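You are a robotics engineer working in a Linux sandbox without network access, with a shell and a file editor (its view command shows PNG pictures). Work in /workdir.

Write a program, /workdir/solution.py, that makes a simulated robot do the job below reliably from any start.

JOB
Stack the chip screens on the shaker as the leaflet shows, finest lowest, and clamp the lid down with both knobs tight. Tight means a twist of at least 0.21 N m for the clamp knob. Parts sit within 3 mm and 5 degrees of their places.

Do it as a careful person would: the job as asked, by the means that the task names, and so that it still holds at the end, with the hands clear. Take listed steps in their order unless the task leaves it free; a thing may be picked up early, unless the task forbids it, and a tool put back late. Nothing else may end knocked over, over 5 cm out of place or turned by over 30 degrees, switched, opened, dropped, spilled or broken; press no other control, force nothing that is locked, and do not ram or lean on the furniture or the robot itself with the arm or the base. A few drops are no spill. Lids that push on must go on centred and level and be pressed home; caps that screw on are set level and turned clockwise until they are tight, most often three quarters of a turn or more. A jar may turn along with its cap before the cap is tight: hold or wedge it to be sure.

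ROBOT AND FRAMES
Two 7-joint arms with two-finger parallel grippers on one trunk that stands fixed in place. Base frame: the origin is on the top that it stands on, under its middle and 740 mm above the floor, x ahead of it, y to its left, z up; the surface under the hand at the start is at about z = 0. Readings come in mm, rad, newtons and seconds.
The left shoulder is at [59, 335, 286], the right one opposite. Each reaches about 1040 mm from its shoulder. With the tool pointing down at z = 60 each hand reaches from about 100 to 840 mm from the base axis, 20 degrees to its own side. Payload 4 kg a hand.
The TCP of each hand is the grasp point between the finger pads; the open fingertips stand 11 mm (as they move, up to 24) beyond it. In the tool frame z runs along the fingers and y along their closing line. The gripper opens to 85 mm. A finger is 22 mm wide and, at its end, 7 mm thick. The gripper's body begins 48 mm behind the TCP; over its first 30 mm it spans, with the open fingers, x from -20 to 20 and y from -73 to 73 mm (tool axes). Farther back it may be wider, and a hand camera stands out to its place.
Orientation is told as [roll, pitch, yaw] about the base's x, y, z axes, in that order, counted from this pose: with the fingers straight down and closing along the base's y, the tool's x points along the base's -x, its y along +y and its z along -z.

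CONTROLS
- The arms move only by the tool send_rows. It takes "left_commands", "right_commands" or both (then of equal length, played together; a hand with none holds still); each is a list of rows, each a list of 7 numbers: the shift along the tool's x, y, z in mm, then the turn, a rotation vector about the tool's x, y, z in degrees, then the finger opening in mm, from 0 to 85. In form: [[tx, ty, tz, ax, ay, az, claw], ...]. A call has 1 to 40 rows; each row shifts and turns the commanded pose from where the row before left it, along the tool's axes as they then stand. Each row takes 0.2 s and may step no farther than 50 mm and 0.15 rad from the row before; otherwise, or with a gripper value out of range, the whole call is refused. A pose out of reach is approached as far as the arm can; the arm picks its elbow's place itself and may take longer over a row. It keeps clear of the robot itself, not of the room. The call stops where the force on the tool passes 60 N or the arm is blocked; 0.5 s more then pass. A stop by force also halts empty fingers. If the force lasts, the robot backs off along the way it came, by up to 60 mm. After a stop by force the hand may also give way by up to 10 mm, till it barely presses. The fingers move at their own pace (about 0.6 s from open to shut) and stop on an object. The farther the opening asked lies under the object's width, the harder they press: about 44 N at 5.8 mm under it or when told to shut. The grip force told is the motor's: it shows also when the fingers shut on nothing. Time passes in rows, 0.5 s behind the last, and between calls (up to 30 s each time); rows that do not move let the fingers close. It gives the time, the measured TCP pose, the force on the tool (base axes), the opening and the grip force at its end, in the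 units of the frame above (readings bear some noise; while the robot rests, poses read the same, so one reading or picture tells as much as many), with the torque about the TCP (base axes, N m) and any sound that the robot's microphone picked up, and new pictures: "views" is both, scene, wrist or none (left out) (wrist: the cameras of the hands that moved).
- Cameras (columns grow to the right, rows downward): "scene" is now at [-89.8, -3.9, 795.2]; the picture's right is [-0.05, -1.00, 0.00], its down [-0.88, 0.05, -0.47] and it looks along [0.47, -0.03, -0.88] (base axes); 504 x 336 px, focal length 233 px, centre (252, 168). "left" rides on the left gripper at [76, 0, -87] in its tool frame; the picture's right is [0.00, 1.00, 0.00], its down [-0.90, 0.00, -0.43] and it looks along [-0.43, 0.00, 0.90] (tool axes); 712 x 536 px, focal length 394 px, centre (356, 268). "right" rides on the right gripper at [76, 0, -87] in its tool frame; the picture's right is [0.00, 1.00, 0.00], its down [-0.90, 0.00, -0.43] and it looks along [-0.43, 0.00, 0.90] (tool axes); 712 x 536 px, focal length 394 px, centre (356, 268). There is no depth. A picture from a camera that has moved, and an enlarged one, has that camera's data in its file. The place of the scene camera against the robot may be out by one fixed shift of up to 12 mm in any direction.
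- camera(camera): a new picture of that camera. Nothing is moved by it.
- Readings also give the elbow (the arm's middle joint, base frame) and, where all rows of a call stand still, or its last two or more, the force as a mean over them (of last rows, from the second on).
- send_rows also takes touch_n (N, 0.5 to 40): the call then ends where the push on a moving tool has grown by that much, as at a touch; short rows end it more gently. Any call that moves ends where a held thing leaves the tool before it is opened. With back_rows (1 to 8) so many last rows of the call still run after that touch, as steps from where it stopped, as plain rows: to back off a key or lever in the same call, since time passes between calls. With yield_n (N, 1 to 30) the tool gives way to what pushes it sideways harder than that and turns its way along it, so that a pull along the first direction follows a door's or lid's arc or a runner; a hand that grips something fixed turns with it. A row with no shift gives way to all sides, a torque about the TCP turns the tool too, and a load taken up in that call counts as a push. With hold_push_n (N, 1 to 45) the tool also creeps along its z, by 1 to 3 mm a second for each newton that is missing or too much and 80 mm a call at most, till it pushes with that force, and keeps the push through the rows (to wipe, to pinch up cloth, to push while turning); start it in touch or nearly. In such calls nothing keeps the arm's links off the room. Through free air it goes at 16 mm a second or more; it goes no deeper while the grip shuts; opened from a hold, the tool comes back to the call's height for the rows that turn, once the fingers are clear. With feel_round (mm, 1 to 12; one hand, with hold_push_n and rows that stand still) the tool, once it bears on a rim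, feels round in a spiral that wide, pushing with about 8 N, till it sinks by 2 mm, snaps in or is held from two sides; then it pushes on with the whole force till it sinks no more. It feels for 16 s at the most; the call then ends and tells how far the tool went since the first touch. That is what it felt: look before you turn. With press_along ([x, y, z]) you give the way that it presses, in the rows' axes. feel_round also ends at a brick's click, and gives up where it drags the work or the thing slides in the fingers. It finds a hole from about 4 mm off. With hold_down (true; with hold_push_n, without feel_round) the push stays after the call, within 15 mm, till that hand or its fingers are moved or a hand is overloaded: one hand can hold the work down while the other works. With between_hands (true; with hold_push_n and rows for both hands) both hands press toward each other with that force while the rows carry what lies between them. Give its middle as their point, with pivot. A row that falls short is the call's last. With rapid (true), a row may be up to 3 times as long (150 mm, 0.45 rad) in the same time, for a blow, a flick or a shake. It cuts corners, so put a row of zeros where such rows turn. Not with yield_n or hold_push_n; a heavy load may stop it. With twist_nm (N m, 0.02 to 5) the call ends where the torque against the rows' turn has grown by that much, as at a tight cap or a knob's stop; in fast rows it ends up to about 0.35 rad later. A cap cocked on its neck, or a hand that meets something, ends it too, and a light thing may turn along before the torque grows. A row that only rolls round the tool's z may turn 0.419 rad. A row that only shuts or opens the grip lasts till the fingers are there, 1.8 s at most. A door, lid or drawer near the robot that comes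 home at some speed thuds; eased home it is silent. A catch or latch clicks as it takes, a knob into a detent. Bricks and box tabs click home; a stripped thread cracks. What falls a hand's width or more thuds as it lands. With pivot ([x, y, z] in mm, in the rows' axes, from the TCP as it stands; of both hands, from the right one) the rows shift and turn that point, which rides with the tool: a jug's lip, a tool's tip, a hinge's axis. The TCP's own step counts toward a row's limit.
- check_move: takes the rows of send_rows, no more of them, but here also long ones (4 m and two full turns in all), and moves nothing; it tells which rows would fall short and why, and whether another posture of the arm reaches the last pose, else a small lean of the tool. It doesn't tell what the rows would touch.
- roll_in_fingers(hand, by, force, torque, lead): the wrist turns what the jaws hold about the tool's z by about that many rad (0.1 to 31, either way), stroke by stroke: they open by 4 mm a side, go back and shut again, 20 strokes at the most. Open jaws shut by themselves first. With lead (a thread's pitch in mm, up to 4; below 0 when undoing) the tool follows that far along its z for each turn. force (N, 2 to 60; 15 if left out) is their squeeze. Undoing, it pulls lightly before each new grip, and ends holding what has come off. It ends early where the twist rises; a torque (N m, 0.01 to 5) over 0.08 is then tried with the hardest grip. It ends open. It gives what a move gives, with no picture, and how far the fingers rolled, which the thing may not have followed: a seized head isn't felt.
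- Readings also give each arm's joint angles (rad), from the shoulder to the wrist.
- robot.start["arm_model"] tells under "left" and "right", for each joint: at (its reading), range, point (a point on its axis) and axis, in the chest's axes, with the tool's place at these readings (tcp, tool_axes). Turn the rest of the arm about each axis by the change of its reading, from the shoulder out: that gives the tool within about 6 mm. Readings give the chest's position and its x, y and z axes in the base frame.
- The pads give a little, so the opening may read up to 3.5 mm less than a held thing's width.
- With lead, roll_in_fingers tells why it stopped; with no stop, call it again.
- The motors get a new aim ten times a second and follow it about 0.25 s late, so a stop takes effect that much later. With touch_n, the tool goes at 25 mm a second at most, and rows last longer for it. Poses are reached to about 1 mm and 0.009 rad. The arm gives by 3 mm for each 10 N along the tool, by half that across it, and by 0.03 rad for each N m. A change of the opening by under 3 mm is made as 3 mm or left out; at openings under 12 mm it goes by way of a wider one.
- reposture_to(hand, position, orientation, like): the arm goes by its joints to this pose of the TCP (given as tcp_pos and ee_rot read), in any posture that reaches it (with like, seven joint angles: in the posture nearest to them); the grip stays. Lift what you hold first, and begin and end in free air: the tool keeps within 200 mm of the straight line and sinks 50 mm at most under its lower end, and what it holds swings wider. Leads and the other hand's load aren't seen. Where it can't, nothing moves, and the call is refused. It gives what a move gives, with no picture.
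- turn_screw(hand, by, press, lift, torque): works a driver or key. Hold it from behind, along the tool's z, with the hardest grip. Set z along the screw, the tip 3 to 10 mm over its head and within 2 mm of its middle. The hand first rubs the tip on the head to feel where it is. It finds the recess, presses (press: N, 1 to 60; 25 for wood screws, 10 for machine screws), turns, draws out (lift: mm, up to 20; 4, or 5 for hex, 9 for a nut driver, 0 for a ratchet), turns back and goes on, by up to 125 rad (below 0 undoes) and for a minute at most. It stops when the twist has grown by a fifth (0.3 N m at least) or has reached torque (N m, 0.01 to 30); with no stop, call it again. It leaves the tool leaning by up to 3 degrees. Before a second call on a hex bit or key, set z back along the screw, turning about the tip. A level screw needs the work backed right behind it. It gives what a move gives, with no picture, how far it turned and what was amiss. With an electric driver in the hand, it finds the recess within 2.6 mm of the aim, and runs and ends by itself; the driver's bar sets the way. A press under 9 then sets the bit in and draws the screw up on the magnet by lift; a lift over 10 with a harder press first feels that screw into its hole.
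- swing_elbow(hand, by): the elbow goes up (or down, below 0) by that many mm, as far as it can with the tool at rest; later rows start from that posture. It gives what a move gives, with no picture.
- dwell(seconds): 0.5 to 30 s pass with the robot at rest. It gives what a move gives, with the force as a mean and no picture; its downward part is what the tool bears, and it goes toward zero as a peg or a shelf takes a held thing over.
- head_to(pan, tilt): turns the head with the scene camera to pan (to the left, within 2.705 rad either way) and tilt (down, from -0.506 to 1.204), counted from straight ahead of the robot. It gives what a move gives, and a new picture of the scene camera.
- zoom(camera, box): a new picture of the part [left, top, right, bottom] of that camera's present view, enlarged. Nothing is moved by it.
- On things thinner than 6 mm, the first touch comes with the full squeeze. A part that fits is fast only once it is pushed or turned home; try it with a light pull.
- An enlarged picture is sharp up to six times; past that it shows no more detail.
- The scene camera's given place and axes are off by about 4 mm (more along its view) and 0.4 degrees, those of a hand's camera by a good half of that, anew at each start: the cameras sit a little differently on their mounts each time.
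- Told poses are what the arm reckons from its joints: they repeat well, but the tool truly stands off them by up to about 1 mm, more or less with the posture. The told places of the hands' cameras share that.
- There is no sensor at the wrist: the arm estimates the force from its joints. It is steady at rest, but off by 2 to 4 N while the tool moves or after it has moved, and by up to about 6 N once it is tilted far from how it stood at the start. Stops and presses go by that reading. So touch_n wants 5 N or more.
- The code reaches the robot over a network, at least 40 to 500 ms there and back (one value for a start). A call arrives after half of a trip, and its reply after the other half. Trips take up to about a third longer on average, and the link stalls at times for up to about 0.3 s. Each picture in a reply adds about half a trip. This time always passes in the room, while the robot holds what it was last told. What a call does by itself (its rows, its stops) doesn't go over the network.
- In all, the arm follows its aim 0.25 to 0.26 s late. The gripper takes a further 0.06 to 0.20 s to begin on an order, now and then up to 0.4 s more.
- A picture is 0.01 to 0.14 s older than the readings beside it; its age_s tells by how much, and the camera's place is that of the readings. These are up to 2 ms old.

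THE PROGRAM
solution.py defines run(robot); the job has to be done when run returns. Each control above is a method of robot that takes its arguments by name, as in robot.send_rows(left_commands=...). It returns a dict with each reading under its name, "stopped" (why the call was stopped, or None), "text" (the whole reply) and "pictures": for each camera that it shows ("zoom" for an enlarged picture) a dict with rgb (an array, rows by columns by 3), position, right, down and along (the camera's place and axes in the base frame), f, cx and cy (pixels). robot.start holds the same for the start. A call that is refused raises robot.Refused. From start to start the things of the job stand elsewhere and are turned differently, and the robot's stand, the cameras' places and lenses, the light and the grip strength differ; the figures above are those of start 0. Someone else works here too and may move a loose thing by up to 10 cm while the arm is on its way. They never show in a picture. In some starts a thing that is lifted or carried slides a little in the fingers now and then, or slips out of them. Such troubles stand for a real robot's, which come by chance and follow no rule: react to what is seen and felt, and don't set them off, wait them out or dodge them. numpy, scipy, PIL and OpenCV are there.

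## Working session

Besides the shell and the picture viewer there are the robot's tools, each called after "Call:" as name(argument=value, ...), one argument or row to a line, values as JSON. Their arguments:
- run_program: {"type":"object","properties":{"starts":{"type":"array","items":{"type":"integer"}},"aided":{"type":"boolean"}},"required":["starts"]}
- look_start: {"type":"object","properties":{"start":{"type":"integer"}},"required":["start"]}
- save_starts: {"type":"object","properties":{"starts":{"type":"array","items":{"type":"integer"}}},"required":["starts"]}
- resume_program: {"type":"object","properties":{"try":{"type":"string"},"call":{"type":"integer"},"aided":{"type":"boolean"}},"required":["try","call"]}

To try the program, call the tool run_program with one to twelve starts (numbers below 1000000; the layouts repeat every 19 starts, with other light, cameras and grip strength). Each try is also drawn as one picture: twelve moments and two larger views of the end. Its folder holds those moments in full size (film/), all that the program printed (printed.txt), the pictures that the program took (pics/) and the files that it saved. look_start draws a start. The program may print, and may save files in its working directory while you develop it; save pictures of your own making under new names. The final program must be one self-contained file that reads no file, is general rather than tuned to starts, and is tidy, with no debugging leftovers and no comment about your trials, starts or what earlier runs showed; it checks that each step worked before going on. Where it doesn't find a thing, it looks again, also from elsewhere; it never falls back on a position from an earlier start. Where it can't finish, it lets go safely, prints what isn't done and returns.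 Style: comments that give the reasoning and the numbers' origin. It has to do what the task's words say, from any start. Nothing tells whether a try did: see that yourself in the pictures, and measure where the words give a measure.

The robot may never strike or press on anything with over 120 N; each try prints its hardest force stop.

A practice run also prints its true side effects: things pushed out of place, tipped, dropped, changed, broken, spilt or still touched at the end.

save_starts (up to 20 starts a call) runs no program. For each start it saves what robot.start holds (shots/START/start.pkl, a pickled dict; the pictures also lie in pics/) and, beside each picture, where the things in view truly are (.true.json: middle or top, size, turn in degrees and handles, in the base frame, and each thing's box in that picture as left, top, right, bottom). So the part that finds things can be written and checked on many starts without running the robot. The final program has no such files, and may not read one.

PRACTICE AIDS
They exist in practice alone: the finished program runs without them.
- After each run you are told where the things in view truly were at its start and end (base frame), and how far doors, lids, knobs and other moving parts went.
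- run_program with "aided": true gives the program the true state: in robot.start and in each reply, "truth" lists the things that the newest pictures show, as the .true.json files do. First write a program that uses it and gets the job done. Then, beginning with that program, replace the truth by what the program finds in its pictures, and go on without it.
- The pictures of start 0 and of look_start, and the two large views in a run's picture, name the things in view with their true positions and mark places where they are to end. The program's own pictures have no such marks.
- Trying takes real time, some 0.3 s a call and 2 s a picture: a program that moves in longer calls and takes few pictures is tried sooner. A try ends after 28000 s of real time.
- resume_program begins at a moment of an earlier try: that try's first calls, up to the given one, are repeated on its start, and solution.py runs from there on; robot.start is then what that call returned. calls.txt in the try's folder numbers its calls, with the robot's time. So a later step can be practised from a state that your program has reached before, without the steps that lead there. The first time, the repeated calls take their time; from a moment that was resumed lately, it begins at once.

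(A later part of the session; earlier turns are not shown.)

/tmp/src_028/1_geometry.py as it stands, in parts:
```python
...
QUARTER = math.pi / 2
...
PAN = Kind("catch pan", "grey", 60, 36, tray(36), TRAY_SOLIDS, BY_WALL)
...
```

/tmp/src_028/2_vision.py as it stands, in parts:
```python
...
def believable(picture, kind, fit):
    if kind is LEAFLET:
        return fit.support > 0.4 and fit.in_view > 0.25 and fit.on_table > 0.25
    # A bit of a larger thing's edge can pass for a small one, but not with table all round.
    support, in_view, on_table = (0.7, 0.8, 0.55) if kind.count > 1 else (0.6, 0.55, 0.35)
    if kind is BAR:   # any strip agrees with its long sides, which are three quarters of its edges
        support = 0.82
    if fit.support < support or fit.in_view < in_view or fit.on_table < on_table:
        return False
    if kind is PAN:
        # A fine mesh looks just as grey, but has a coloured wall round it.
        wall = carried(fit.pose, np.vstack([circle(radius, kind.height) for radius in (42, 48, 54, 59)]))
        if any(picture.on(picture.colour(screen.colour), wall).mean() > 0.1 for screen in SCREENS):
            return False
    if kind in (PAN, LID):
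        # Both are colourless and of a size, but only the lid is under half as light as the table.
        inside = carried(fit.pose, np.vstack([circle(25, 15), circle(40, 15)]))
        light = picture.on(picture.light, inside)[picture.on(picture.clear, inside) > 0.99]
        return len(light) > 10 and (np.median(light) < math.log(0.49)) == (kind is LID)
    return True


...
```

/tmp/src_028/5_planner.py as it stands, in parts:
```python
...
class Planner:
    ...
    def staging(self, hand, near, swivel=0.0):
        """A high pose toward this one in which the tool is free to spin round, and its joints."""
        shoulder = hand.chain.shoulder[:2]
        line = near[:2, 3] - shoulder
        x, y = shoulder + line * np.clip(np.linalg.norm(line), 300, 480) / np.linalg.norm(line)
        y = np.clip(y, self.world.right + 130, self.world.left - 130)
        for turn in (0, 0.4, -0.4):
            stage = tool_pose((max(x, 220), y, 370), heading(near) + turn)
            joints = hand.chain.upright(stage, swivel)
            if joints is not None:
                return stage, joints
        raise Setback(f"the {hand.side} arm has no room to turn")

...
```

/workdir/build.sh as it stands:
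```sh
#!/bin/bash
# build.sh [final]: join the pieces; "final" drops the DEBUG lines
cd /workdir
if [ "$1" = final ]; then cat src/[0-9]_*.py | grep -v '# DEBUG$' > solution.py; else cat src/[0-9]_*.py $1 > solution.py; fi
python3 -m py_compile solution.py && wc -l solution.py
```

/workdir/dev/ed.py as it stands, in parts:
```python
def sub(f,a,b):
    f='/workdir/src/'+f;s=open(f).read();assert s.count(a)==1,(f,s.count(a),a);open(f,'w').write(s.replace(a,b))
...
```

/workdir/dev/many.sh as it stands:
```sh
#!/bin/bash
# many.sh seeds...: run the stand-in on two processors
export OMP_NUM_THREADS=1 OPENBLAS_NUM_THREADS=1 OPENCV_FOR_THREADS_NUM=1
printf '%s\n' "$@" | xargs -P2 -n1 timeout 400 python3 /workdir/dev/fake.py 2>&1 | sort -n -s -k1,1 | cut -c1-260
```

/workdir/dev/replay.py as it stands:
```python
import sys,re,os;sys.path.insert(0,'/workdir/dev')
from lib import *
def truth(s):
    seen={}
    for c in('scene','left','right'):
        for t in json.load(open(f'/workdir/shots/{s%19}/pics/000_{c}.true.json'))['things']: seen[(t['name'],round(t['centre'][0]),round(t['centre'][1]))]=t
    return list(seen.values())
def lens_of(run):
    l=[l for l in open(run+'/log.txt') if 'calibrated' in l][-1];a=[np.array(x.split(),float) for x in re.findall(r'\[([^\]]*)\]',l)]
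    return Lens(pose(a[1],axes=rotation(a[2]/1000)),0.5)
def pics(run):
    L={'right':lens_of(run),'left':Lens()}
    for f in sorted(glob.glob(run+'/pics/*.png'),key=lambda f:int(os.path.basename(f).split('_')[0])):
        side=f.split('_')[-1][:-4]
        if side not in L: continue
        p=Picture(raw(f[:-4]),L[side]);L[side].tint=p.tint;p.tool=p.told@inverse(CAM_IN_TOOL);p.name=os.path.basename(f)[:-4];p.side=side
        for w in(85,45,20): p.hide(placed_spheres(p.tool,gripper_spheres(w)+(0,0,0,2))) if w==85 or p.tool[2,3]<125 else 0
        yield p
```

```bash
cd /workdir && cat > /tmp/e.py <<'EOF'
import sys; sys.path.insert(0, "dev")
from ed import sub
sub("src/5_planner.py", '''        x, y = shoulder + line * np.clip(np.linalg.norm(line), 300, 480) / np.linalg.norm(line)
''', '''        # Passing close to its shoulder may leave an arm's first and third joints half a turn round.
        # Undoing that swings the hand least where the upper arm stands upright, some 320 mm out.
        farthest = 480 if abs(hand.joints[2]) < QUARTER else 320
        x, y = shoulder + line * np.clip(np.linalg.norm(line), 300, farthest) / np.linalg.norm(line)
''')
sub("src/2_vision.py", '''        support = 0.82
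''', '''        support = 0.82
    if kind is PAN:   # it has no colour to tell it from the floor, so its edges have to agree better
        support = 0.66
''')
EOF
python3 /tmp/e.py && ./build.sh dev/tail.py && (time dev/many.sh $(seq 1 24)) 2>&1 | grep -v ^FAKE | cut -c1-200
```

```text
Traceback (most recent call last):
  File "/tmp/e.py", line 3, in <module>
    sub("src/5_planner.py", '''        x, y = shoulder + line * np.clip(np.linalg.norm(line), 300, 480) / np.linalg.norm(line)
    ~~~^^^^^^^^^^^^^^^^^^^^^^^^^^^^^^^^^^^^^^^^^^^^^^^^^^^^^^^^^^^^^^^^^^^^^^^^^^^^^^^^^^^^^^^^^^^^^^^^^^^^^^^^^^^^^^^^^^^^^^^
  File "/workdir/dev/ed.py", line 3, in sub
    f='/workdir/src/'+f;s=open(f).read();assert s.count(a)==1,(f,s.count(a),a);open(f,'w').write(s.replace(a,b))
                          ~~~~^^^
FileNotFoundError: [Errno 2] No such file or directory: '/workdir/src/src/5_planner.py'
```

```bash
cd /workdir && sed -i 's#sub("src/#sub("#' /tmp/e.py && python3 /tmp/e.py && ./build.sh dev/tail.py && (time dev/many.sh $(seq 1 24)) 2>&1 | grep -v ^FAKE | cut -c1-200
```

```text
2096 solution.py
Still running in the background as job /tmp/bash_jobs.1000/6836c94904d8 (pid 14915).
```

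```bash
cat /tmp/bash_jobs.1000/6836c94904d8/stdout; ps aux | grep fake.py | head
```

```text
2096 solution.py
agent    14929  0.0  0.0   3528  2412 ?        S    20:21   0:00 xargs -P2 -n1 timeout 400 python3 /workdir/dev/fake.py
agent    15175  0.0  0.0   7696  3220 ?        S    20:40   0:00 timeout 400 python3 /workdir/dev/fake.py 24
agent    15199  0.0  0.0   4320  2640 ?        S    20:40   0:00 grep fake.py
```

```bash
cat /tmp/bash_jobs.1000/6836c94904d8/stdout
```

```text
2096 solution.py
1 OK t1327 cpu94 picks28 rep1 pics121 gap2 0  
2 OK t1252 cpu76 picks26 rep3 pics109 gap2 0  
3 OK t1341 cpu79 picks28 rep3 pics123 gap2 0  
4 OK t1283 cpu95 picks27 rep3 pics115 gap1 1 ['Setback: the right arm cannot take the lid that way'] 
5 OK t1282 cpu76 picks27 rep1 pics115 gap2 0  
6 OK t1286 cpu127 picks26 rep5 pics113 gap2 0  
7 OK t1296 cpu140 picks27 rep5 pics120 gap1 0  
8 OK t1346 cpu150 picks28 rep6 pics122 gap1 0  
9 OK t1357 cpu86 picks28 rep3 pics124 gap2 0  
10 OK t1282 cpu83 picks27 rep3 pics116 gap2 0  
11 OK t1164 cpu76 picks24 rep1 pics98 gap2 0  
12 OK t1321 cpu86 picks27 rep2 pics114 gap2 0  ['short right [365. -56. 178.] [ 0.2  0.5 -0.7  1.8  0.4  0.9  3. ] n30']
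13 OK t1214 cpu92 picks25 rep3 pics104 gap2 1 ['Setback: the right arm cannot take the green screen that way'] 
14 OK t1250 cpu94 picks26 rep9 pics110 gap2 0  
15 OK t1260 cpu134 picks26 rep7 pics109 gap2 1 ['Another view is needed: no way for the right hand'] 
16 OK t1295 cpu123 picks27 rep5 pics116 gap1 0  
17 OK t1245 cpu126 picks26 rep3 pics111 gap2 0  
18 OK t1302 cpu81 picks28 rep3 pics120 gap2 0  
19 OK t1266 cpu61 picks26 rep3 pics111 gap2 0  
20 OK t1334 cpu122 picks28 rep6 pics120 gap2 0  
21 OK t1290 cpu82 picks26 rep5 pics113 gap2 0  
22 OK t1266 cpu89 picks26 rep4 pics111 gap2 0  
23 OK t1270 cpu111 picks25 rep5 pics107 gap1 0  
24 OK t1258 cpu65 picks26 rep3 pics112 gap2 0  

real	20m17.197s
user	39m21.813s
sys	0m11.779s
```

```bash
cd /workdir && ./build.sh final && cp solution.py /tmp/final_032.py && rm -rf /tmp/src_032 && cp -r src /tmp/src_032 && diff /tmp/final_028.py solution.py; grep -c DEBUG solution.py
```

```text
2054 solution.py
648a649,650
>     if kind is PAN:   # it has no colour to tell it from the floor, so its edges have to agree better
>         support = 0.66
1309c1311,1314
<         x, y = shoulder + line * np.clip(np.linalg.norm(line), 300, 480) / np.linalg.norm(line)
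---
>         # Passing close to its shoulder may leave an arm's first and third joints half a turn round.
>         # Undoing that swings the hand least where the upper arm stands upright, some 320 mm out.
>         farthest = 480 if abs(hand.joints[2]) < QUARTER else 320
>         x, y = shoulder + line * np.clip(np.linalg.norm(line), 300, farthest) / np.linalg.norm(line)
0
```

Call:
run_program(
  starts=[163,164,165,166,167,168,169,170,171,172],
)

```text
start 163: the program ran to its end; ended at 1551 s after 631 calls; force stops 0; side effects: none; picture: runs/032_start163/film.png
truly, at the start (base frame, mm): catch pan middle [532.0, 253.0, 18.0], turned -129.0 degrees; blue screen middle [288.0, -531.0, 18.0], turned 103.0 degrees; green screen middle [341.0, 149.0, 18.0], turned -99.0 degrees; yellow screen middle [442.0, -413.0, 18.0], turned -89.0 degrees; red screen middle [176.0, 212.0, 18.0], turned 8.0 degrees; screen lid middle [390.0, -271.0, 15.0], turned 88.0 degrees; clamp bar middle [232.0, -323.0, 6.0], turned -95.0 degrees; nylon washer middle [489.0, 130.0, 3.0], turned 99.0 degrees; nylon washer middle [539.0, 17.0, 3.0], turned 63.0 degrees; clamp knob middle [189.0, 100.0, 10.0], turned 87.0 degrees; clamp knob middle [417.0, -574.0, 10.0], turned 86.0 degrees; leaflet middle [634.0, -285.0, 133.0], turned -90.0 degrees
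truly, at the end (base frame, mm): catch pan middle [416.0, -85.0, 58.0], turned -133.0 degrees; blue screen middle [415.0, -85.0, 86.0], turned -90.0 degrees; green screen middle [415.0, -85.0, 114.0], turned -90.0 degrees; yellow screen middle [416.0, -85.0, 142.0], turned -90.0 degrees; red screen middle [415.0, -84.0, 170.0], turned -90.0 degrees; screen lid middle [415.0, -84.0, 195.0], turned 88.0 degrees; clamp bar middle [416.0, -86.0, 216.0], turned -90.0 degrees; nylon washer middle [416.0, -167.0, 224.0], turned -10.0 degrees; clamp knob middle [415.0, -167.0, 237.0], turned -103.0 degrees; clamp knob middle [415.0, -3.0, 238.0], turned 59.0 degrees
Setback: the green screen is not where it was
Setback: the right hand was stopped: stopped in row 5 (right hand): the held thing left the tool; the commanded pose is now the measured one
The knobs withstand a twist of about 0.43 N m.
Done: the screens are stacked, and the lid is clamped down with both knobs tight.

start 164: the program ran to its end; ended at 1729 s after 856 calls; force stops 0; side effects: none; picture: runs/032_start164/film.png
truly, at the start (base frame, mm): catch pan middle [476.0, 168.0, 18.0], turned -163.0 degrees; blue screen middle [288.0, -466.0, 18.0], turned 108.0 degrees; green screen middle [194.0, 50.0, 18.0], turned 169.0 degrees; yellow screen middle [456.0, -446.0, 18.0], turned -86.0 degrees; red screen middle [394.0, 397.0, 18.0], turned -41.0 degrees; screen lid middle [425.0, -282.0, 15.0], turned 171.0 degrees; clamp bar middle [186.0, -134.0, 6.0], turned 26.0 degrees; nylon washer middle [563.0, -29.0, 3.0], turned 153.0 degrees; nylon washer middle [284.0, 153.0, 3.0], turned 167.0 degrees; clamp knob middle [201.0, -224.0, 10.0], turned 81.0 degrees; clamp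 knob middle [245.0, -297.0, 10.0], turned 81.0 degrees
truly, at the end (base frame, mm): catch pan middle [415.0, -86.0, 58.0], turned -133.0 degrees; blue screen middle [415.0, -86.0, 86.0], turned -90.0 degrees; green screen middle [414.0, -85.0, 114.0], turned -90.0 degrees; yellow screen middle [414.0, -85.0, 142.0], turned -90.0 degrees; red screen middle [414.0, -84.0, 170.0], turned -90.0 degrees; screen lid middle [414.0, -85.0, 195.0], turned 175.0 degrees; clamp bar middle [415.0, -85.0, 216.0], turned 90.0 degrees; nylon washer middle [415.0, -166.0, 225.0], turned -29.0 degrees; clamp knob middle [415.0, -3.0, 238.0], turned 4.0 degrees; clamp knob middle [415.0, -167.0, 238.0], turned -1.0 degrees
Setback: the right hand was stopped: stopped in row 5 (right hand): the held thing left the tool; the commanded pose is now the measured one
Setback: the clamp bar is not where it was
Setback: the clamp bar is not where it was
The knobs withstand a twist of about 0.47 N m.
Done: the screens are stacked, and the lid is clamped down with both knobs tight.

start 165: the program ran to its end; ended at 1332 s after 602 calls; force stops 0; side effects: none; picture: runs/032_start165/film.png
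truly, at the start (base frame, mm): catch pan middle [244.0, 239.0, 18.0], turned -172.0 degrees; blue screen middle [133.0, -582.0, 18.0], turned -63.0 degrees; green screen middle [320.0, 10.0, 18.0], turned -90.0 degrees; yellow screen middle [351.0, -583.0, 18.0], turned -53.0 degrees; red screen middle [156.0, 43.0, 18.0], turned 174.0 degrees; screen lid middle [419.0, -403.0, 15.0], turned 116.0 degrees; clamp bar middle [205.0, -311.0, 6.0], turned 118.0 degrees; nylon washer middle [223.0, -81.0, 3.0], turned 73.0 degrees; nylon washer middle [430.0, -3.0, 3.0], turned 50.0 degrees; clamp knob middle [262.0, -147.0, 10.0], turned 84.0 degrees; clamp knob middle [163.0, -106.0, 10.0], turned 92.0 degrees; leaflet middle [630.0, -407.0, 133.0], turned -90.0 degrees
truly, at the end (base frame, mm): catch pan middle [415.0, -185.0, 58.0], turned -168.0 degrees; blue screen middle [415.0, -185.0, 86.0], turned -90.0 degrees; green screen middle [416.0, -185.0, 114.0], turned -90.0 degrees; yellow screen middle [416.0, -185.0, 142.0], turned -90.0 degrees; red screen middle [415.0, -185.0, 170.0], turned -90.0 degrees; screen lid middle [415.0, -185.0, 195.0], turned 117.0 degrees; clamp bar middle [415.0, -184.0, 216.0], turned 90.0 degrees; nylon washer middle [416.0, -267.0, 224.0], turned 66.0 degrees; clamp knob middle [415.0, -267.0, 237.0], turned -7.0 degrees; clamp knob middle [415.0, -103.0, 238.0], turned 16.0 degrees
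Setback: the knob is not where it was
The knobs withstand a twist of about 0.48 N m.
Done: the screens are stacked, and the lid is clamped down with both knobs tight.

start 166: the program ran to its end; ended at 1440 s after 727 calls; force stops 0; side effects: none; picture: runs/032_start166/film.png
truly, at the start (base frame, mm): catch pan middle [369.0, 482.0, 18.0], turned -105.0 degrees; blue screen middle [242.0, -408.0, 18.0], turned 141.0 degrees; green screen middle [363.0, 282.0, 18.0], turned -108.0 degrees; yellow screen middle [419.0, -294.0, 18.0], turned 3.0 degrees; red screen middle [198.0, 378.0, 18.0], turned -177.0 degrees; screen lid middle [358.0, -119.0, 15.0], turned -84.0 degrees; clamp bar middle [181.0, 84.0, 6.0], turned 23.0 degrees; nylon washer middle [580.0, 369.0, 3.0], turned -44.0 degrees; nylon washer middle [248.0, 264.0, 3.0], turned -59.0 degrees; clamp knob middle [210.0, -44.0, 10.0], turned 9.0 degrees; clamp knob middle [224.0, -137.0, 10.0], turned -41.0 degrees; leaflet middle [634.0, -135.0, 133.0], turned -90.0 degrees
truly, at the end (base frame, mm): catch pan middle [416.0, 65.0, 58.0], turned -101.0 degrees; blue screen middle [416.0, 65.0, 86.0], turned -90.0 degrees; green screen middle [415.0, 64.0, 114.0], turned -90.0 degrees; yellow screen middle [416.0, 65.0, 142.0], turned -90.0 degrees; red screen middle [415.0, 65.0, 170.0], turned -90.0 degrees; screen lid middle [415.0, 65.0, 195.0], turned -84.0 degrees; clamp bar middle [415.0, 65.0, 216.0], turned 90.0 degrees; nylon washer middle [416.0, 147.0, 225.0], turned -48.0 degrees; clamp knob middle [415.0, -17.0, 238.0], turned -100.0 degrees; clamp knob middle [415.0, 147.0, 238.0], turned -111.0 degrees
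Setback: the clamp bar is not where it was
The knobs withstand a twist of about 0.44 N m.
Done: the screens are stacked, and the lid is clamped down with both knobs tight.

start 167: the program ran to its end; ended at 1579 s after 698 calls; force stops 0; side effects: none; picture: runs/032_start167/film.png
truly, at the start (base frame, mm): catch pan middle [508.0, 206.0, 18.0], turned 85.0 degrees; blue screen middle [143.0, -451.0, 18.0], turned -4.0 degrees; green screen middle [313.0, 160.0, 18.0], turned -102.0 degrees; yellow screen middle [389.0, -551.0, 18.0], turned 17.0 degrees; red screen middle [266.0, 334.0, 18.0], turned -33.0 degrees; screen lid middle [394.0, -304.0, 15.0], turned 87.0 degrees; clamp bar middle [164.0, -42.0, 6.0], turned 42.0 degrees; nylon washer middle [283.0, 56.0, 3.0], turned 15.0 degrees; nylon washer middle [81.0, 135.0, 3.0], turned 28.0 degrees; clamp knob middle [263.0, -306.0, 10.0], turned -66.0 degrees; clamp knob middle [196.0, -321.0, 10.0], turned -163.0 degrees
truly, at the end (base frame, mm): catch pan middle [364.0, -84.0, 58.0], turned 87.0 degrees; blue screen middle [365.0, -84.0, 86.0], turned -90.0 degrees; green screen middle [366.0, -85.0, 114.0], turned -90.0 degrees; yellow screen middle [365.0, -84.0, 142.0], turned -91.0 degrees; red screen middle [365.0, -85.0, 170.0], turned -90.0 degrees; screen lid middle [366.0, -84.0, 195.0], turned 87.0 degrees; clamp bar middle [365.0, -85.0, 216.0], turned 90.0 degrees; nylon washer middle [365.0, -167.0, 224.0], turned -17.0 degrees; clamp knob middle [365.0, -167.0, 237.0], turned 165.0 degrees; clamp knob middle [365.0, -3.0, 238.0], turned 120.0 degrees
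The knobs withstand a twist of about 0.46 N m.
Done: the screens are stacked, and the lid is clamped down with both knobs tight.

start 168: the program ran to its end; ended at 1794 s after 884 calls; force stops 0; side effects: none; picture: runs/032_start168/film.png
truly, at the start (base frame, mm): catch pan middle [573.0, 74.0, 18.0], turned 176.0 degrees; blue screen middle [121.0, -462.0, 18.0], turned -5.0 degrees; green screen middle [284.0, -94.0, 18.0], turned 11.0 degrees; yellow screen middle [395.0, -694.0, 18.0], turned 157.0 degrees; red screen middle [165.0, 137.0, 18.0], turned 20.0 degrees; screen lid middle [379.0, -480.0, 15.0], turned -90.0 degrees; clamp bar middle [201.0, -281.0, 6.0], turned 113.0 degrees; nylon washer middle [425.0, -123.0, 3.0], turned -175.0 degrees; nylon washer middle [90.0, -164.0, 3.0], turned -116.0 degrees; clamp knob middle [285.0, -488.0, 10.0], turned 1.0 degrees; clamp knob middle [118.0, -575.0, 10.0], turned -110.0 degrees
truly, at the end (base frame, mm): catch pan middle [415.0, -286.0, 58.0], turned 175.0 degrees; blue screen middle [415.0, -286.0, 86.0], turned -90.0 degrees; green screen middle [415.0, -285.0, 114.0], turned -90.0 degrees; yellow screen middle [415.0, -286.0, 142.0], turned -90.0 degrees; red screen middle [415.0, -285.0, 170.0], turned -90.0 degrees; screen lid middle [417.0, -285.0, 195.0], turned -90.0 degrees; clamp bar middle [416.0, -285.0, 216.0], turned 90.0 degrees; nylon washer middle [415.0, -203.0, 225.0], turned -113.0 degrees; clamp knob middle [415.0, -367.0, 237.0], turned -124.0 degrees; clamp knob middle [415.0, -203.0, 238.0], turned -163.0 degrees
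Setback: the right arm cannot take the knob that way
The knobs withstand a twist of about 0.28 N m.
Done: the screens are stacked, and the lid is clamped down with both knobs tight.

start 169: the program ran to its end; ended at 1544 s after 760 calls; force stops 0; side effects: none; picture: runs/032_start169/film.png
truly, at the start (base frame, mm): catch pan middle [387.0, -45.0, 18.0], turned -6.0 degrees; blue screen middle [121.0, -661.0, 18.0], turned -175.0 degrees; green screen middle [336.0, -192.0, 18.0], turned -94.0 degrees; yellow screen middle [279.0, -644.0, 18.0], turned 109.0 degrees; red screen middle [114.0, -116.0, 18.0], turned 170.0 degrees; screen lid middle [451.0, -581.0, 15.0], turned 94.0 degrees; clamp bar middle [207.0, -382.0, 6.0], turned 129.0 degrees; nylon washer middle [623.0, -320.0, 3.0], turned 159.0 degrees; nylon washer middle [554.0, -320.0, 3.0], turned 4.0 degrees; clamp knob middle [310.0, -502.0, 10.0], turned 90.0 degrees
truly, at the end (base frame, mm): catch pan middle [415.0, -385.0, 58.0], turned -6.0 degrees; blue screen middle [415.0, -384.0, 86.0], turned -90.0 degrees; green screen middle [416.0, -385.0, 114.0], turned -91.0 degrees; yellow screen middle [415.0, -385.0, 142.0], turned -90.0 degrees; red screen middle [416.0, -385.0, 170.0], turned -90.0 degrees; screen lid middle [416.0, -385.0, 195.0], turned 93.0 degrees; clamp bar middle [416.0, -386.0, 216.0], turned -90.0 degrees; nylon washer middle [416.0, -302.0, 225.0], turned 157.0 degrees; nylon washer middle [416.0, -467.0, 224.0], turned 3.0 degrees; clamp knob middle [415.0, -467.0, 237.0], turned -33.0 degrees; clamp knob middle [415.0, -303.0, 238.0], turned -160.0 degrees
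Setback: the green screen is not where it was
The knobs withstand a twist of about 0.40 N m.
Done: the screens are stacked, and the lid is clamped down with both knobs tight.

start 170: the program ran to its end; ended at 1603 s after 840 calls; force stops 0; side effects: none; picture: runs/032_start170/film.png
truly, at the start (base frame, mm): catch pan middle [483.0, 346.0, 18.0], turned -39.0 degrees; blue screen middle [229.0, -474.0, 18.0], turned -73.0 degrees; green screen middle [358.0, 154.0, 18.0], turned -107.0 degrees; yellow screen middle [438.0, -466.0, 18.0], turned -86.0 degrees; red screen middle [130.0, 172.0, 18.0], turned -11.0 degrees; screen lid middle [301.0, -296.0, 15.0], turned 94.0 degrees; clamp bar middle [555.0, 102.0, 6.0], turned -152.0 degrees; nylon washer middle [549.0, -66.0, 3.0], turned -25.0 degrees; nylon washer middle [319.0, -104.0, 3.0], turned 37.0 degrees; clamp knob middle [228.0, -81.0, 10.0], turned 108.0 degrees; clamp knob middle [177.0, -313.0, 10.0], turned 179.0 degrees; leaflet middle [623.0, -319.0, 133.0], turned -90.0 degrees
truly, at the end (base frame, mm): catch pan middle [415.0, -85.0, 58.0], turned -37.0 degrees; blue screen middle [415.0, -84.0, 86.0], turned -90.0 degrees; green screen middle [415.0, -85.0, 114.0], turned -90.0 degrees; yellow screen middle [414.0, -85.0, 142.0], turned -90.0 degrees; red screen middle [415.0, -85.0, 170.0], turned -90.0 degrees; screen lid middle [415.0, -84.0, 195.0], turned 65.0 degrees; clamp bar middle [415.0, -85.0, 216.0], turned -90.0 degrees; nylon washer middle [415.0, -167.0, 224.0], turned -23.0 degrees; clamp knob middle [415.0, -167.0, 237.0], turned -18.0 degrees; clamp knob middle [415.0, -3.0, 238.0], turned -121.0 degrees
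Setback: the grip on the blue screen reads 0.0 mm
The knobs withstand a twist of about 0.39 N m.
Done: the screens are stacked, and the lid is clamped down with both knobs tight.

start 171: the program ran to its end; ended at 1528 s after 793 calls; force stops 0; side effects: none; picture: runs/032_start171/film.png
truly, at the start (base frame, mm): catch pan middle [498.0, 393.0, 18.0], turned 77.0 degrees; blue screen middle [190.0, -473.0, 18.0], turned -172.0 degrees; green screen middle [183.0, 166.0, 18.0], turned -101.0 degrees; yellow screen middle [386.0, -442.0, 18.0], turned 1.0 degrees; red screen middle [340.0, 415.0, 18.0], turned 93.0 degrees; screen lid middle [345.0, -255.0, 15.0], turned -70.0 degrees; clamp bar middle [219.0, 16.0, 6.0], turned -155.0 degrees; nylon washer middle [345.0, 144.0, 3.0], turned -48.0 degrees; nylon washer middle [527.0, 166.0, 3.0], turned 109.0 degrees; clamp knob middle [215.0, -127.0, 10.0], turned 149.0 degrees; clamp knob middle [121.0, -169.0, 10.0], turned 94.0 degrees; leaflet middle [634.0, -235.0, 133.0], turned -90.0 degrees
truly, at the end (base frame, mm): catch pan middle [415.0, -35.0, 58.0], turned 108.0 degrees; blue screen middle [416.0, -35.0, 86.0], turned -90.0 degrees; green screen middle [415.0, -35.0, 114.0], turned -90.0 degrees; yellow screen middle [416.0, -35.0, 142.0], turned -89.0 degrees; red screen middle [416.0, -36.0, 170.0], turned -90.0 degrees; screen lid middle [416.0, -37.0, 195.0], turned -69.0 degrees; clamp bar middle [415.0, -35.0, 216.0], turned -90.0 degrees; clamp knob middle [415.0, -117.0, 237.0], turned 38.0 degrees; clamp knob middle [415.0, 47.0, 238.0], turned 56.0 degrees
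Setback: the yellow screen is not where it was
The knobs withstand a twist of about 0.30 N m.
Done: the screens are stacked, and the lid is clamped down with both knobs tight.

start 172: the program ran to its end; ended at 1826 s after 1017 calls; force stops 0; side effects: none; picture: runs/032_start172/film.png
truly, at the start (base frame, mm): catch pan middle [546.0, 64.0, 18.0], turned 104.0 degrees; blue screen middle [194.0, -586.0, 18.0], turned 29.0 degrees; green screen middle [304.0, 16.0, 18.0], turned -72.0 degrees; yellow screen middle [400.0, -574.0, 18.0], turned -99.0 degrees; red screen middle [207.0, 220.0, 18.0], turned -124.0 degrees; screen lid middle [428.0, -377.0, 15.0], turned 81.0 degrees; clamp bar middle [200.0, -118.0, 6.0], turned 90.0 degrees; nylon washer middle [284.0, -251.0, 3.0], turned -4.0 degrees; nylon washer middle [318.0, -115.0, 3.0], turned 37.0 degrees; clamp knob middle [120.0, -253.0, 10.0], turned -29.0 degrees; clamp knob middle [302.0, -330.0, 10.0], turned -111.0 degrees
truly, at the end (base frame, mm): catch pan middle [416.0, -185.0, 58.0], turned -166.0 degrees; blue screen middle [415.0, -186.0, 86.0], turned -90.0 degrees; green screen middle [415.0, -185.0, 114.0], turned -90.0 degrees; yellow screen middle [415.0, -184.0, 142.0], turned -90.0 degrees; red screen middle [415.0, -184.0, 170.0], turned -90.0 degrees; screen lid middle [415.0, -184.0, 195.0], turned 82.0 degrees; clamp bar middle [415.0, -186.0, 216.0], turned 90.0 degrees; nylon washer middle [415.0, -267.0, 225.0], turned -54.0 degrees; clamp knob middle [415.0, -103.0, 238.0], turned -107.0 degrees; clamp knob middle [415.0, -267.0, 238.0], turned 157.0 degrees
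Not finished: the knobs do not prove tight.  Still to do: tighten the knobs.
```

View /workdir/runs/032_start172/film.png

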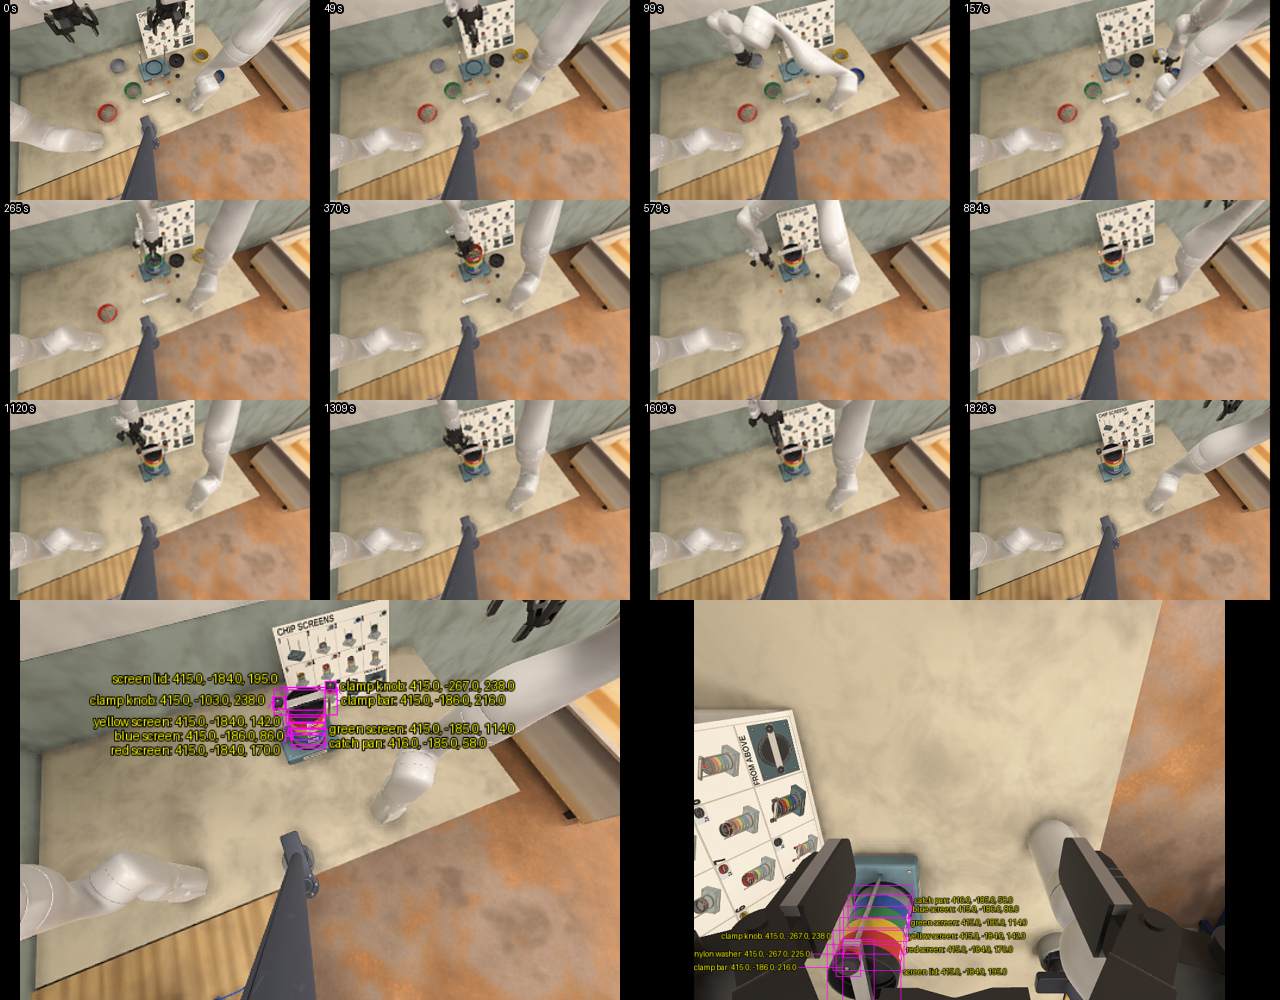

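```bash
cd /workdir && grep -n "roll_in\|camera" runs/032_start172/calls.txt | tail -50 | awk '{printf "%s %s %s | ", $1, $2, $4}'; echo; ls runs/032_start172/pics | grep png | tail -40 | tr '\n' ' '; cat dev/exp_weak.py | head -80
```

```text
435:435 774.4 roll_in_fingers | 440:440 838.3 roll_in_fingers | 443:443 873.5 roll_in_fingers | 449:449 879.0 camera | 452:452 889.3 camera | 455:455 890.9 camera | 463:463 900.2 camera | 470:470 907.7 camera | 478:478 918.4 camera | 481:481 928.3 camera | 484:484 929.8 camera | 492:492 939.1 camera | 499:499 946.9 camera | 502:502 1000.7 roll_in_fingers | 507:507 1063.9 roll_in_fingers | 509:509 1108.6 roll_in_fingers | 515:515 1114.2 camera | 517:517 1118.8 camera | 544:544 1156.8 camera | 572:572 1193.3 camera | 574:574 1198.5 camera | 602:602 1236.2 camera | 604:604 1240.2 camera | 632:632 1276.4 camera | 634:634 1281.6 camera | 662:662 1317.9 camera | 664:664 1323.1 camera | 692:692 1361.1 camera | 694:694 1366.3 camera | 722:722 1402.6 camera | 724:724 1407.2 camera | 752:752 1443.6 camera | 754:754 1448.2 camera | 782:782 1484.6 camera | 784:784 1489.8 camera | 808:808 1522.2 camera | 810:810 1526.8 camera | 837:837 1561.9 camera | 839:839 1567.7 camera | 867:867 1604.2 camera | 869:869 1608.8 camera | 897:897 1644.8 camera | 899:899 1650.6 camera | 927:927 1686.7 camera | 931:931 1704.0 camera | 959:959 1740.2 camera | 961:961 1746.0 camera | 986:986 1779.3 camera | 988:988 1785.7 camera | 1016:1016 1821.7 camera | 
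474_right.png 496_right.png 500_left.png 503_left.png 511_left.png 518_left.png 526_left.png 529_right.png 532_right.png 541_right.png 548_right.png 566_right.png 568_right.png 596_right.png 625_right.png 627_right.png 655_right.png 657_right.png 686_right.png 688_right.png 717_right.png 719_right.png 747_right.png 749_right.png 778_right.png 780_right.png 808_right.png 810_right.png 839_right.png 841_right.png 865_right.png 867_right.png 895_right.png 897_right.png 925_right.png 927_right.png 956_right.png 958_right.png 986_right.png 991_right.png 

import builtins
np.set_printoptions(precision=2, suppress=True, linewidth=200)
def print(*a):
    with open("log.txt", "a") as f: builtins.print(*a, file=f)
def yaw_of(robot, y):
    t = [t for t in robot.camera(camera="right")["truth"] if "knob" in t["name"] and abs(t["centre"][1] - y) < 20]
    return t[0]["yaw"] if t else float("nan")
BASE = [0]
def unwind(h):
    d = (BASE[0] - math.degrees(heading(h.now)) + 60) % 360 - 60
    n = max(1, math.ceil(abs(d) / 20)); h.send([[0, 0, 0, 0, 0, -d / n, 53]] * n + [[0] * 6 + [53]])
def trial(h, robot, p, name, grip=0, height=32, step=10, total=120, per_call=True, side=(0, 0, 0), tiltv=(0, 0, 0), custom=None):
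    y0 = yaw_of(robot, p[1])
    yaw = math.radians(BASE[0] + wrapped(y0 - BASE[0], 60))
    tool = tool_pose(p + (0, 0, height), yaw)
    h.opening = 53.0
    h.go(raised(h.now, 1), pose(raised(tool, 45)[:3, 3], axes=h.now[:3, :3]), raised(tool, 45), pace=20)
    h.lower(tool, 4, 8); h.settle(tool)
    h.set_opening(grip); T, F, W = [], [], []
    f = h.send([[0] * 6 + [grip]] * 2)["right_finger_force"]
    if custom: T = custom(h)
    else:
        if any(side) or any(tiltv):
            c = tool @ pose((0, 0, height - 13))
            off = pose(side, axes=rotation(np.radians(tiltv)))
            poses = [c @ pose(yaw=math.radians(a)) @ off @ inverse(c) @ tool for a in range(0, total + 1, 4)]
            r = h.send(h.rows(poses + poses[-1:])); T.append(r["right_torque"][2]); F.append(h.force)
            if r["stopped"]: print("  stop", r["stopped"])
        elif per_call:
            for k in range(round(total / step)):
                r = h.send([[0, 0, 0, 0, 0, step / 2, grip]] * 2 + [[0] * 6 + [grip]] * 2)
                T.append(r["right_torque"][2]); F.append(h.force); W.append(h.width)
        else:
            r = h.send([[0, 0, 0, 0, 0, step, grip]] * round(total / step) + [[0] * 6 + [grip]] * 2)
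            T.append(r["right_torque"][2]); F.append(h.force)
    h.set_opening(53); h.go(raised(h.now, 45), pace=20); unwind(h)
    print(round(p[1]), name, "f", f, "turned", round(wrapped(y0 - yaw_of(robot, p[1]) - 60, 360) + 60), "mean %.3f" % np.mean(T), np.mean(F, 0) if F else "")
    if len(T) > 20: print("     T", np.reshape(T, (-1, round(60 / step))).mean(0)); print("     W", np.reshape(W, (-1, round(60 / step))).mean(0))
def roll(h):
    r = h.call("roll_in_fingers", hand="right", by=4, force=60, torque=0.6, lead=1.25); print("   ", r["fingers rolled"], r["stopped"]); return [0]
def impacts(h):
    for k in range(6):
        h.opening = 53.0; h.send([[0] * 6 + [53]] * 3 + [[0, 0, 0, 0, 0, 12 if k == 0 else 1, 53]]); h.set_opening(0)
    return [0]
def wiggle(h):
    h.send([[0, 0, 0, 0, 0, a, 0] for a in [20, -8] * 10]); return [0]
def run(robot):
    h = Hand(robot, "right"); h.opening = 53.0
    sh = pose((415.89, -185.43, 0), -0.0031)
    A, B = (carried(sh, (0, y, 227.7)) for y in (-82, 82))
    print(h.joints); BASE[0] = math.degrees(heading(h.now)) + 140; unwind(h); print(h.joints)
    for name, kw in [("slow10", dict()), ("cont4", dict(step=4, per_call=False)), ("cont12", dict(step=12, per_call=False)), ("cont23", dict(step=23, total=161, per_call=False)),
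                     ("cont23", dict(step=23, total=161, per_call=False)), ("low26", dict(height=26, step=8, per_call=False)), ("high38", dict(height=38, step=8, per_call=False)),
                     ("impacts", dict(custom=impacts)), ("wiggle", dict(custom=wiggle)), ("roll", dict(custom=roll)),
                     ("side y2", dict(side=(0, 2, 0))), ("tilt x4", dict(tiltv=(4, 0, 0))), ("tilt y8", dict(tiltv=(0, 8, 0))), ("side x4", dict(side=(4, 0, 0))), ("side y4", dict(side=(0, 4, 0))),
                     ("slow10", dict())]:
        for p in (A, B):
            try: trial(h, robot, p, name, **kw)
            except Setback as e:
                print(name, e, h.joints); h.set_opening(53); h.move([raised(h.now, 45)], 20); unwind(h)
```

```bash
cd /workdir && ./build.sh dev/tail.py; for d in runs/02[4-7]_*; do [ -f $d/log.txt ] && echo $d $(cat $d/printed.txt | cut -c1-8) $(grep -h "withstand" $d/log.txt | awk '{print $(NF-2)}') $(grep -c "stroke" $d/log.txt) $(grep -c "stayed" $d/log.txt); done
```

```text
2096 solution.py
runs/024_start108 0 0
runs/025_start112 F 35.0 c 0.37 9 6
runs/025_start113 F 22.9 c 0.33 8 4
runs/025_start114 F 37.9 c 0.35 14 5
runs/025_start115 F 44.1 c 0.53 12 1
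runs/025_start116 F 44.3 c 0.44 8 0
runs/025_start117 F 28.1 c 0.41 9 5
runs/025_start118 F 35.5 c 0.41 12 3
runs/025_start119 F 41.7 c 0.50 10 0
runs/025_start121 F 21.8 c 0.25 12 5
runs/025_start122 F 37.8 c 0.39 10 1
runs/026_start123 F 38.2 c 0.40 14 1
runs/026_start124 F 34.9 c 0.41 14 1
runs/026_start125 F 30.0 c 0.45 17 5
runs/026_start126 F 32.6 c 0.39 15 6
runs/026_start127 F 42.7 c 0.39 23 4
runs/026_start128 F 37.6 c 0.38 21 4
runs/026_start129 F 28.4 c 0.41 9 3
runs/026_start130 F 42.8 c 0.42 16 1
runs/026_start131 F 28.8 c 0.39 16 3
runs/026_start132 F 43.9 c 0.42 15 1
runs/027_start133 F 33.9 c 0.42 6 1
runs/027_start134 F 25.4 c 0.38 14 5
runs/027_start135 F 41.5 c 0.40 8 1
runs/027_start136 F 35.7 c 0.47 8 0
runs/027_start137 F 36.9 c 0.41 8 2
runs/027_start138 F 39.6 c 0.38 7 4
runs/027_start139 F 32.0 c 0.40 8 4
runs/027_start140 F 39.3 c 0.43 6 1
runs/027_start141 F 35.9 c 0.42 8 2
runs/027_start142 F 27.8 c 0.37 11 5
```

Call:
run_program(
  starts=[172,168],
)

```text
start 172: the program ran to its end; ended at 1687 s after 900 calls; force stops 0; side effects: none; picture: runs/033_start172/film.png
truly, at the start (base frame, mm): catch pan middle [546.0, 64.0, 18.0], turned 104.0 degrees; blue screen middle [194.0, -586.0, 18.0], turned 29.0 degrees; green screen middle [304.0, 16.0, 18.0], turned -72.0 degrees; yellow screen middle [400.0, -574.0, 18.0], turned -99.0 degrees; red screen middle [207.0, 220.0, 18.0], turned -124.0 degrees; screen lid middle [428.0, -377.0, 15.0], turned 81.0 degrees; clamp bar middle [200.0, -118.0, 6.0], turned 90.0 degrees; nylon washer middle [284.0, -251.0, 3.0], turned -4.0 degrees; nylon washer middle [318.0, -115.0, 3.0], turned 37.0 degrees; clamp knob middle [120.0, -253.0, 10.0], turned -29.0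 degrees; clamp knob middle [302.0, -330.0, 10.0], turned -111.0 degrees
truly, at the end (base frame, mm): catch pan middle [416.0, -185.0, 58.0], turned -165.0 degrees; blue screen middle [416.0, -186.0, 86.0], turned -90.0 degrees; green screen middle [415.0, -185.0, 114.0], turned -90.0 degrees; yellow screen middle [416.0, -185.0, 142.0], turned -90.0 degrees; red screen middle [415.0, -185.0, 170.0], turned -90.0 degrees; screen lid middle [415.0, -184.0, 195.0], turned 82.0 degrees; clamp bar middle [416.0, -186.0, 216.0], turned 90.0 degrees; nylon washer middle [416.0, -267.0, 225.0], turned -53.0 degrees; clamp knob middle [415.0, -103.0, 238.0], turned -101.0 degrees; clamp knob middle [415.0, -267.0, 238.0], turned 148.0 degrees
F 22.8 cpu 134 mem 253; 2 notes: Setback: the red screen is not where it was | The knobs withstand a twist of about 0.27 N m.

start 168: the program ran to its end; ended at 2027 s after 960 calls; force stops 0; side effects: none; picture: runs/033_start168/film.png
truly, at the start (base frame, mm): catch pan middle [573.0, 74.0, 18.0], turned 176.0 degrees; blue screen middle [121.0, -462.0, 18.0], turned -5.0 degrees; green screen middle [284.0, -94.0, 18.0], turned 11.0 degrees; yellow screen middle [395.0, -694.0, 18.0], turned 157.0 degrees; red screen middle [165.0, 137.0, 18.0], turned 20.0 degrees; screen lid middle [379.0, -480.0, 15.0], turned -90.0 degrees; clamp bar middle [201.0, -281.0, 6.0], turned 113.0 degrees; nylon washer middle [425.0, -123.0, 3.0], turned -175.0 degrees; nylon washer middle [90.0, -164.0, 3.0], turned -116.0 degrees; clamp knob middle [285.0, -488.0, 10.0], turned 1.0 degrees; clamp knob middle [118.0, -575.0, 10.0], turned -110.0 degrees
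truly, at the end (base frame, mm): catch pan middle [415.0, -286.0, 58.0], turned 175.0 degrees; blue screen middle [415.0, -285.0, 86.0], turned -90.0 degrees; green screen middle [415.0, -285.0, 114.0], turned -90.0 degrees; yellow screen middle [414.0, -286.0, 142.0], turned -91.0 degrees; red screen middle [415.0, -285.0, 170.0], turned -90.0 degrees; screen lid middle [417.0, -285.0, 195.0], turned -89.0 degrees; clamp bar middle [415.0, -285.0, 216.0], turned 90.0 degrees; nylon washer middle [416.0, -204.0, 225.0], turned -147.0 degrees; clamp knob middle [415.0, -367.0, 237.0], turned -120.0 degrees; clamp knob middle [415.0, -203.0, 238.0], turned 159.0 degrees
F 23.0 cpu 239 mem 241; 4 notes: Another view is needed: no way for the right hand | Setback: the red screen is not where it was | Setback: the right hand was stopped: stopped in row 13 (right hand): the held thing left t | The knobs withstand a twist of about 0.37 N m.
```

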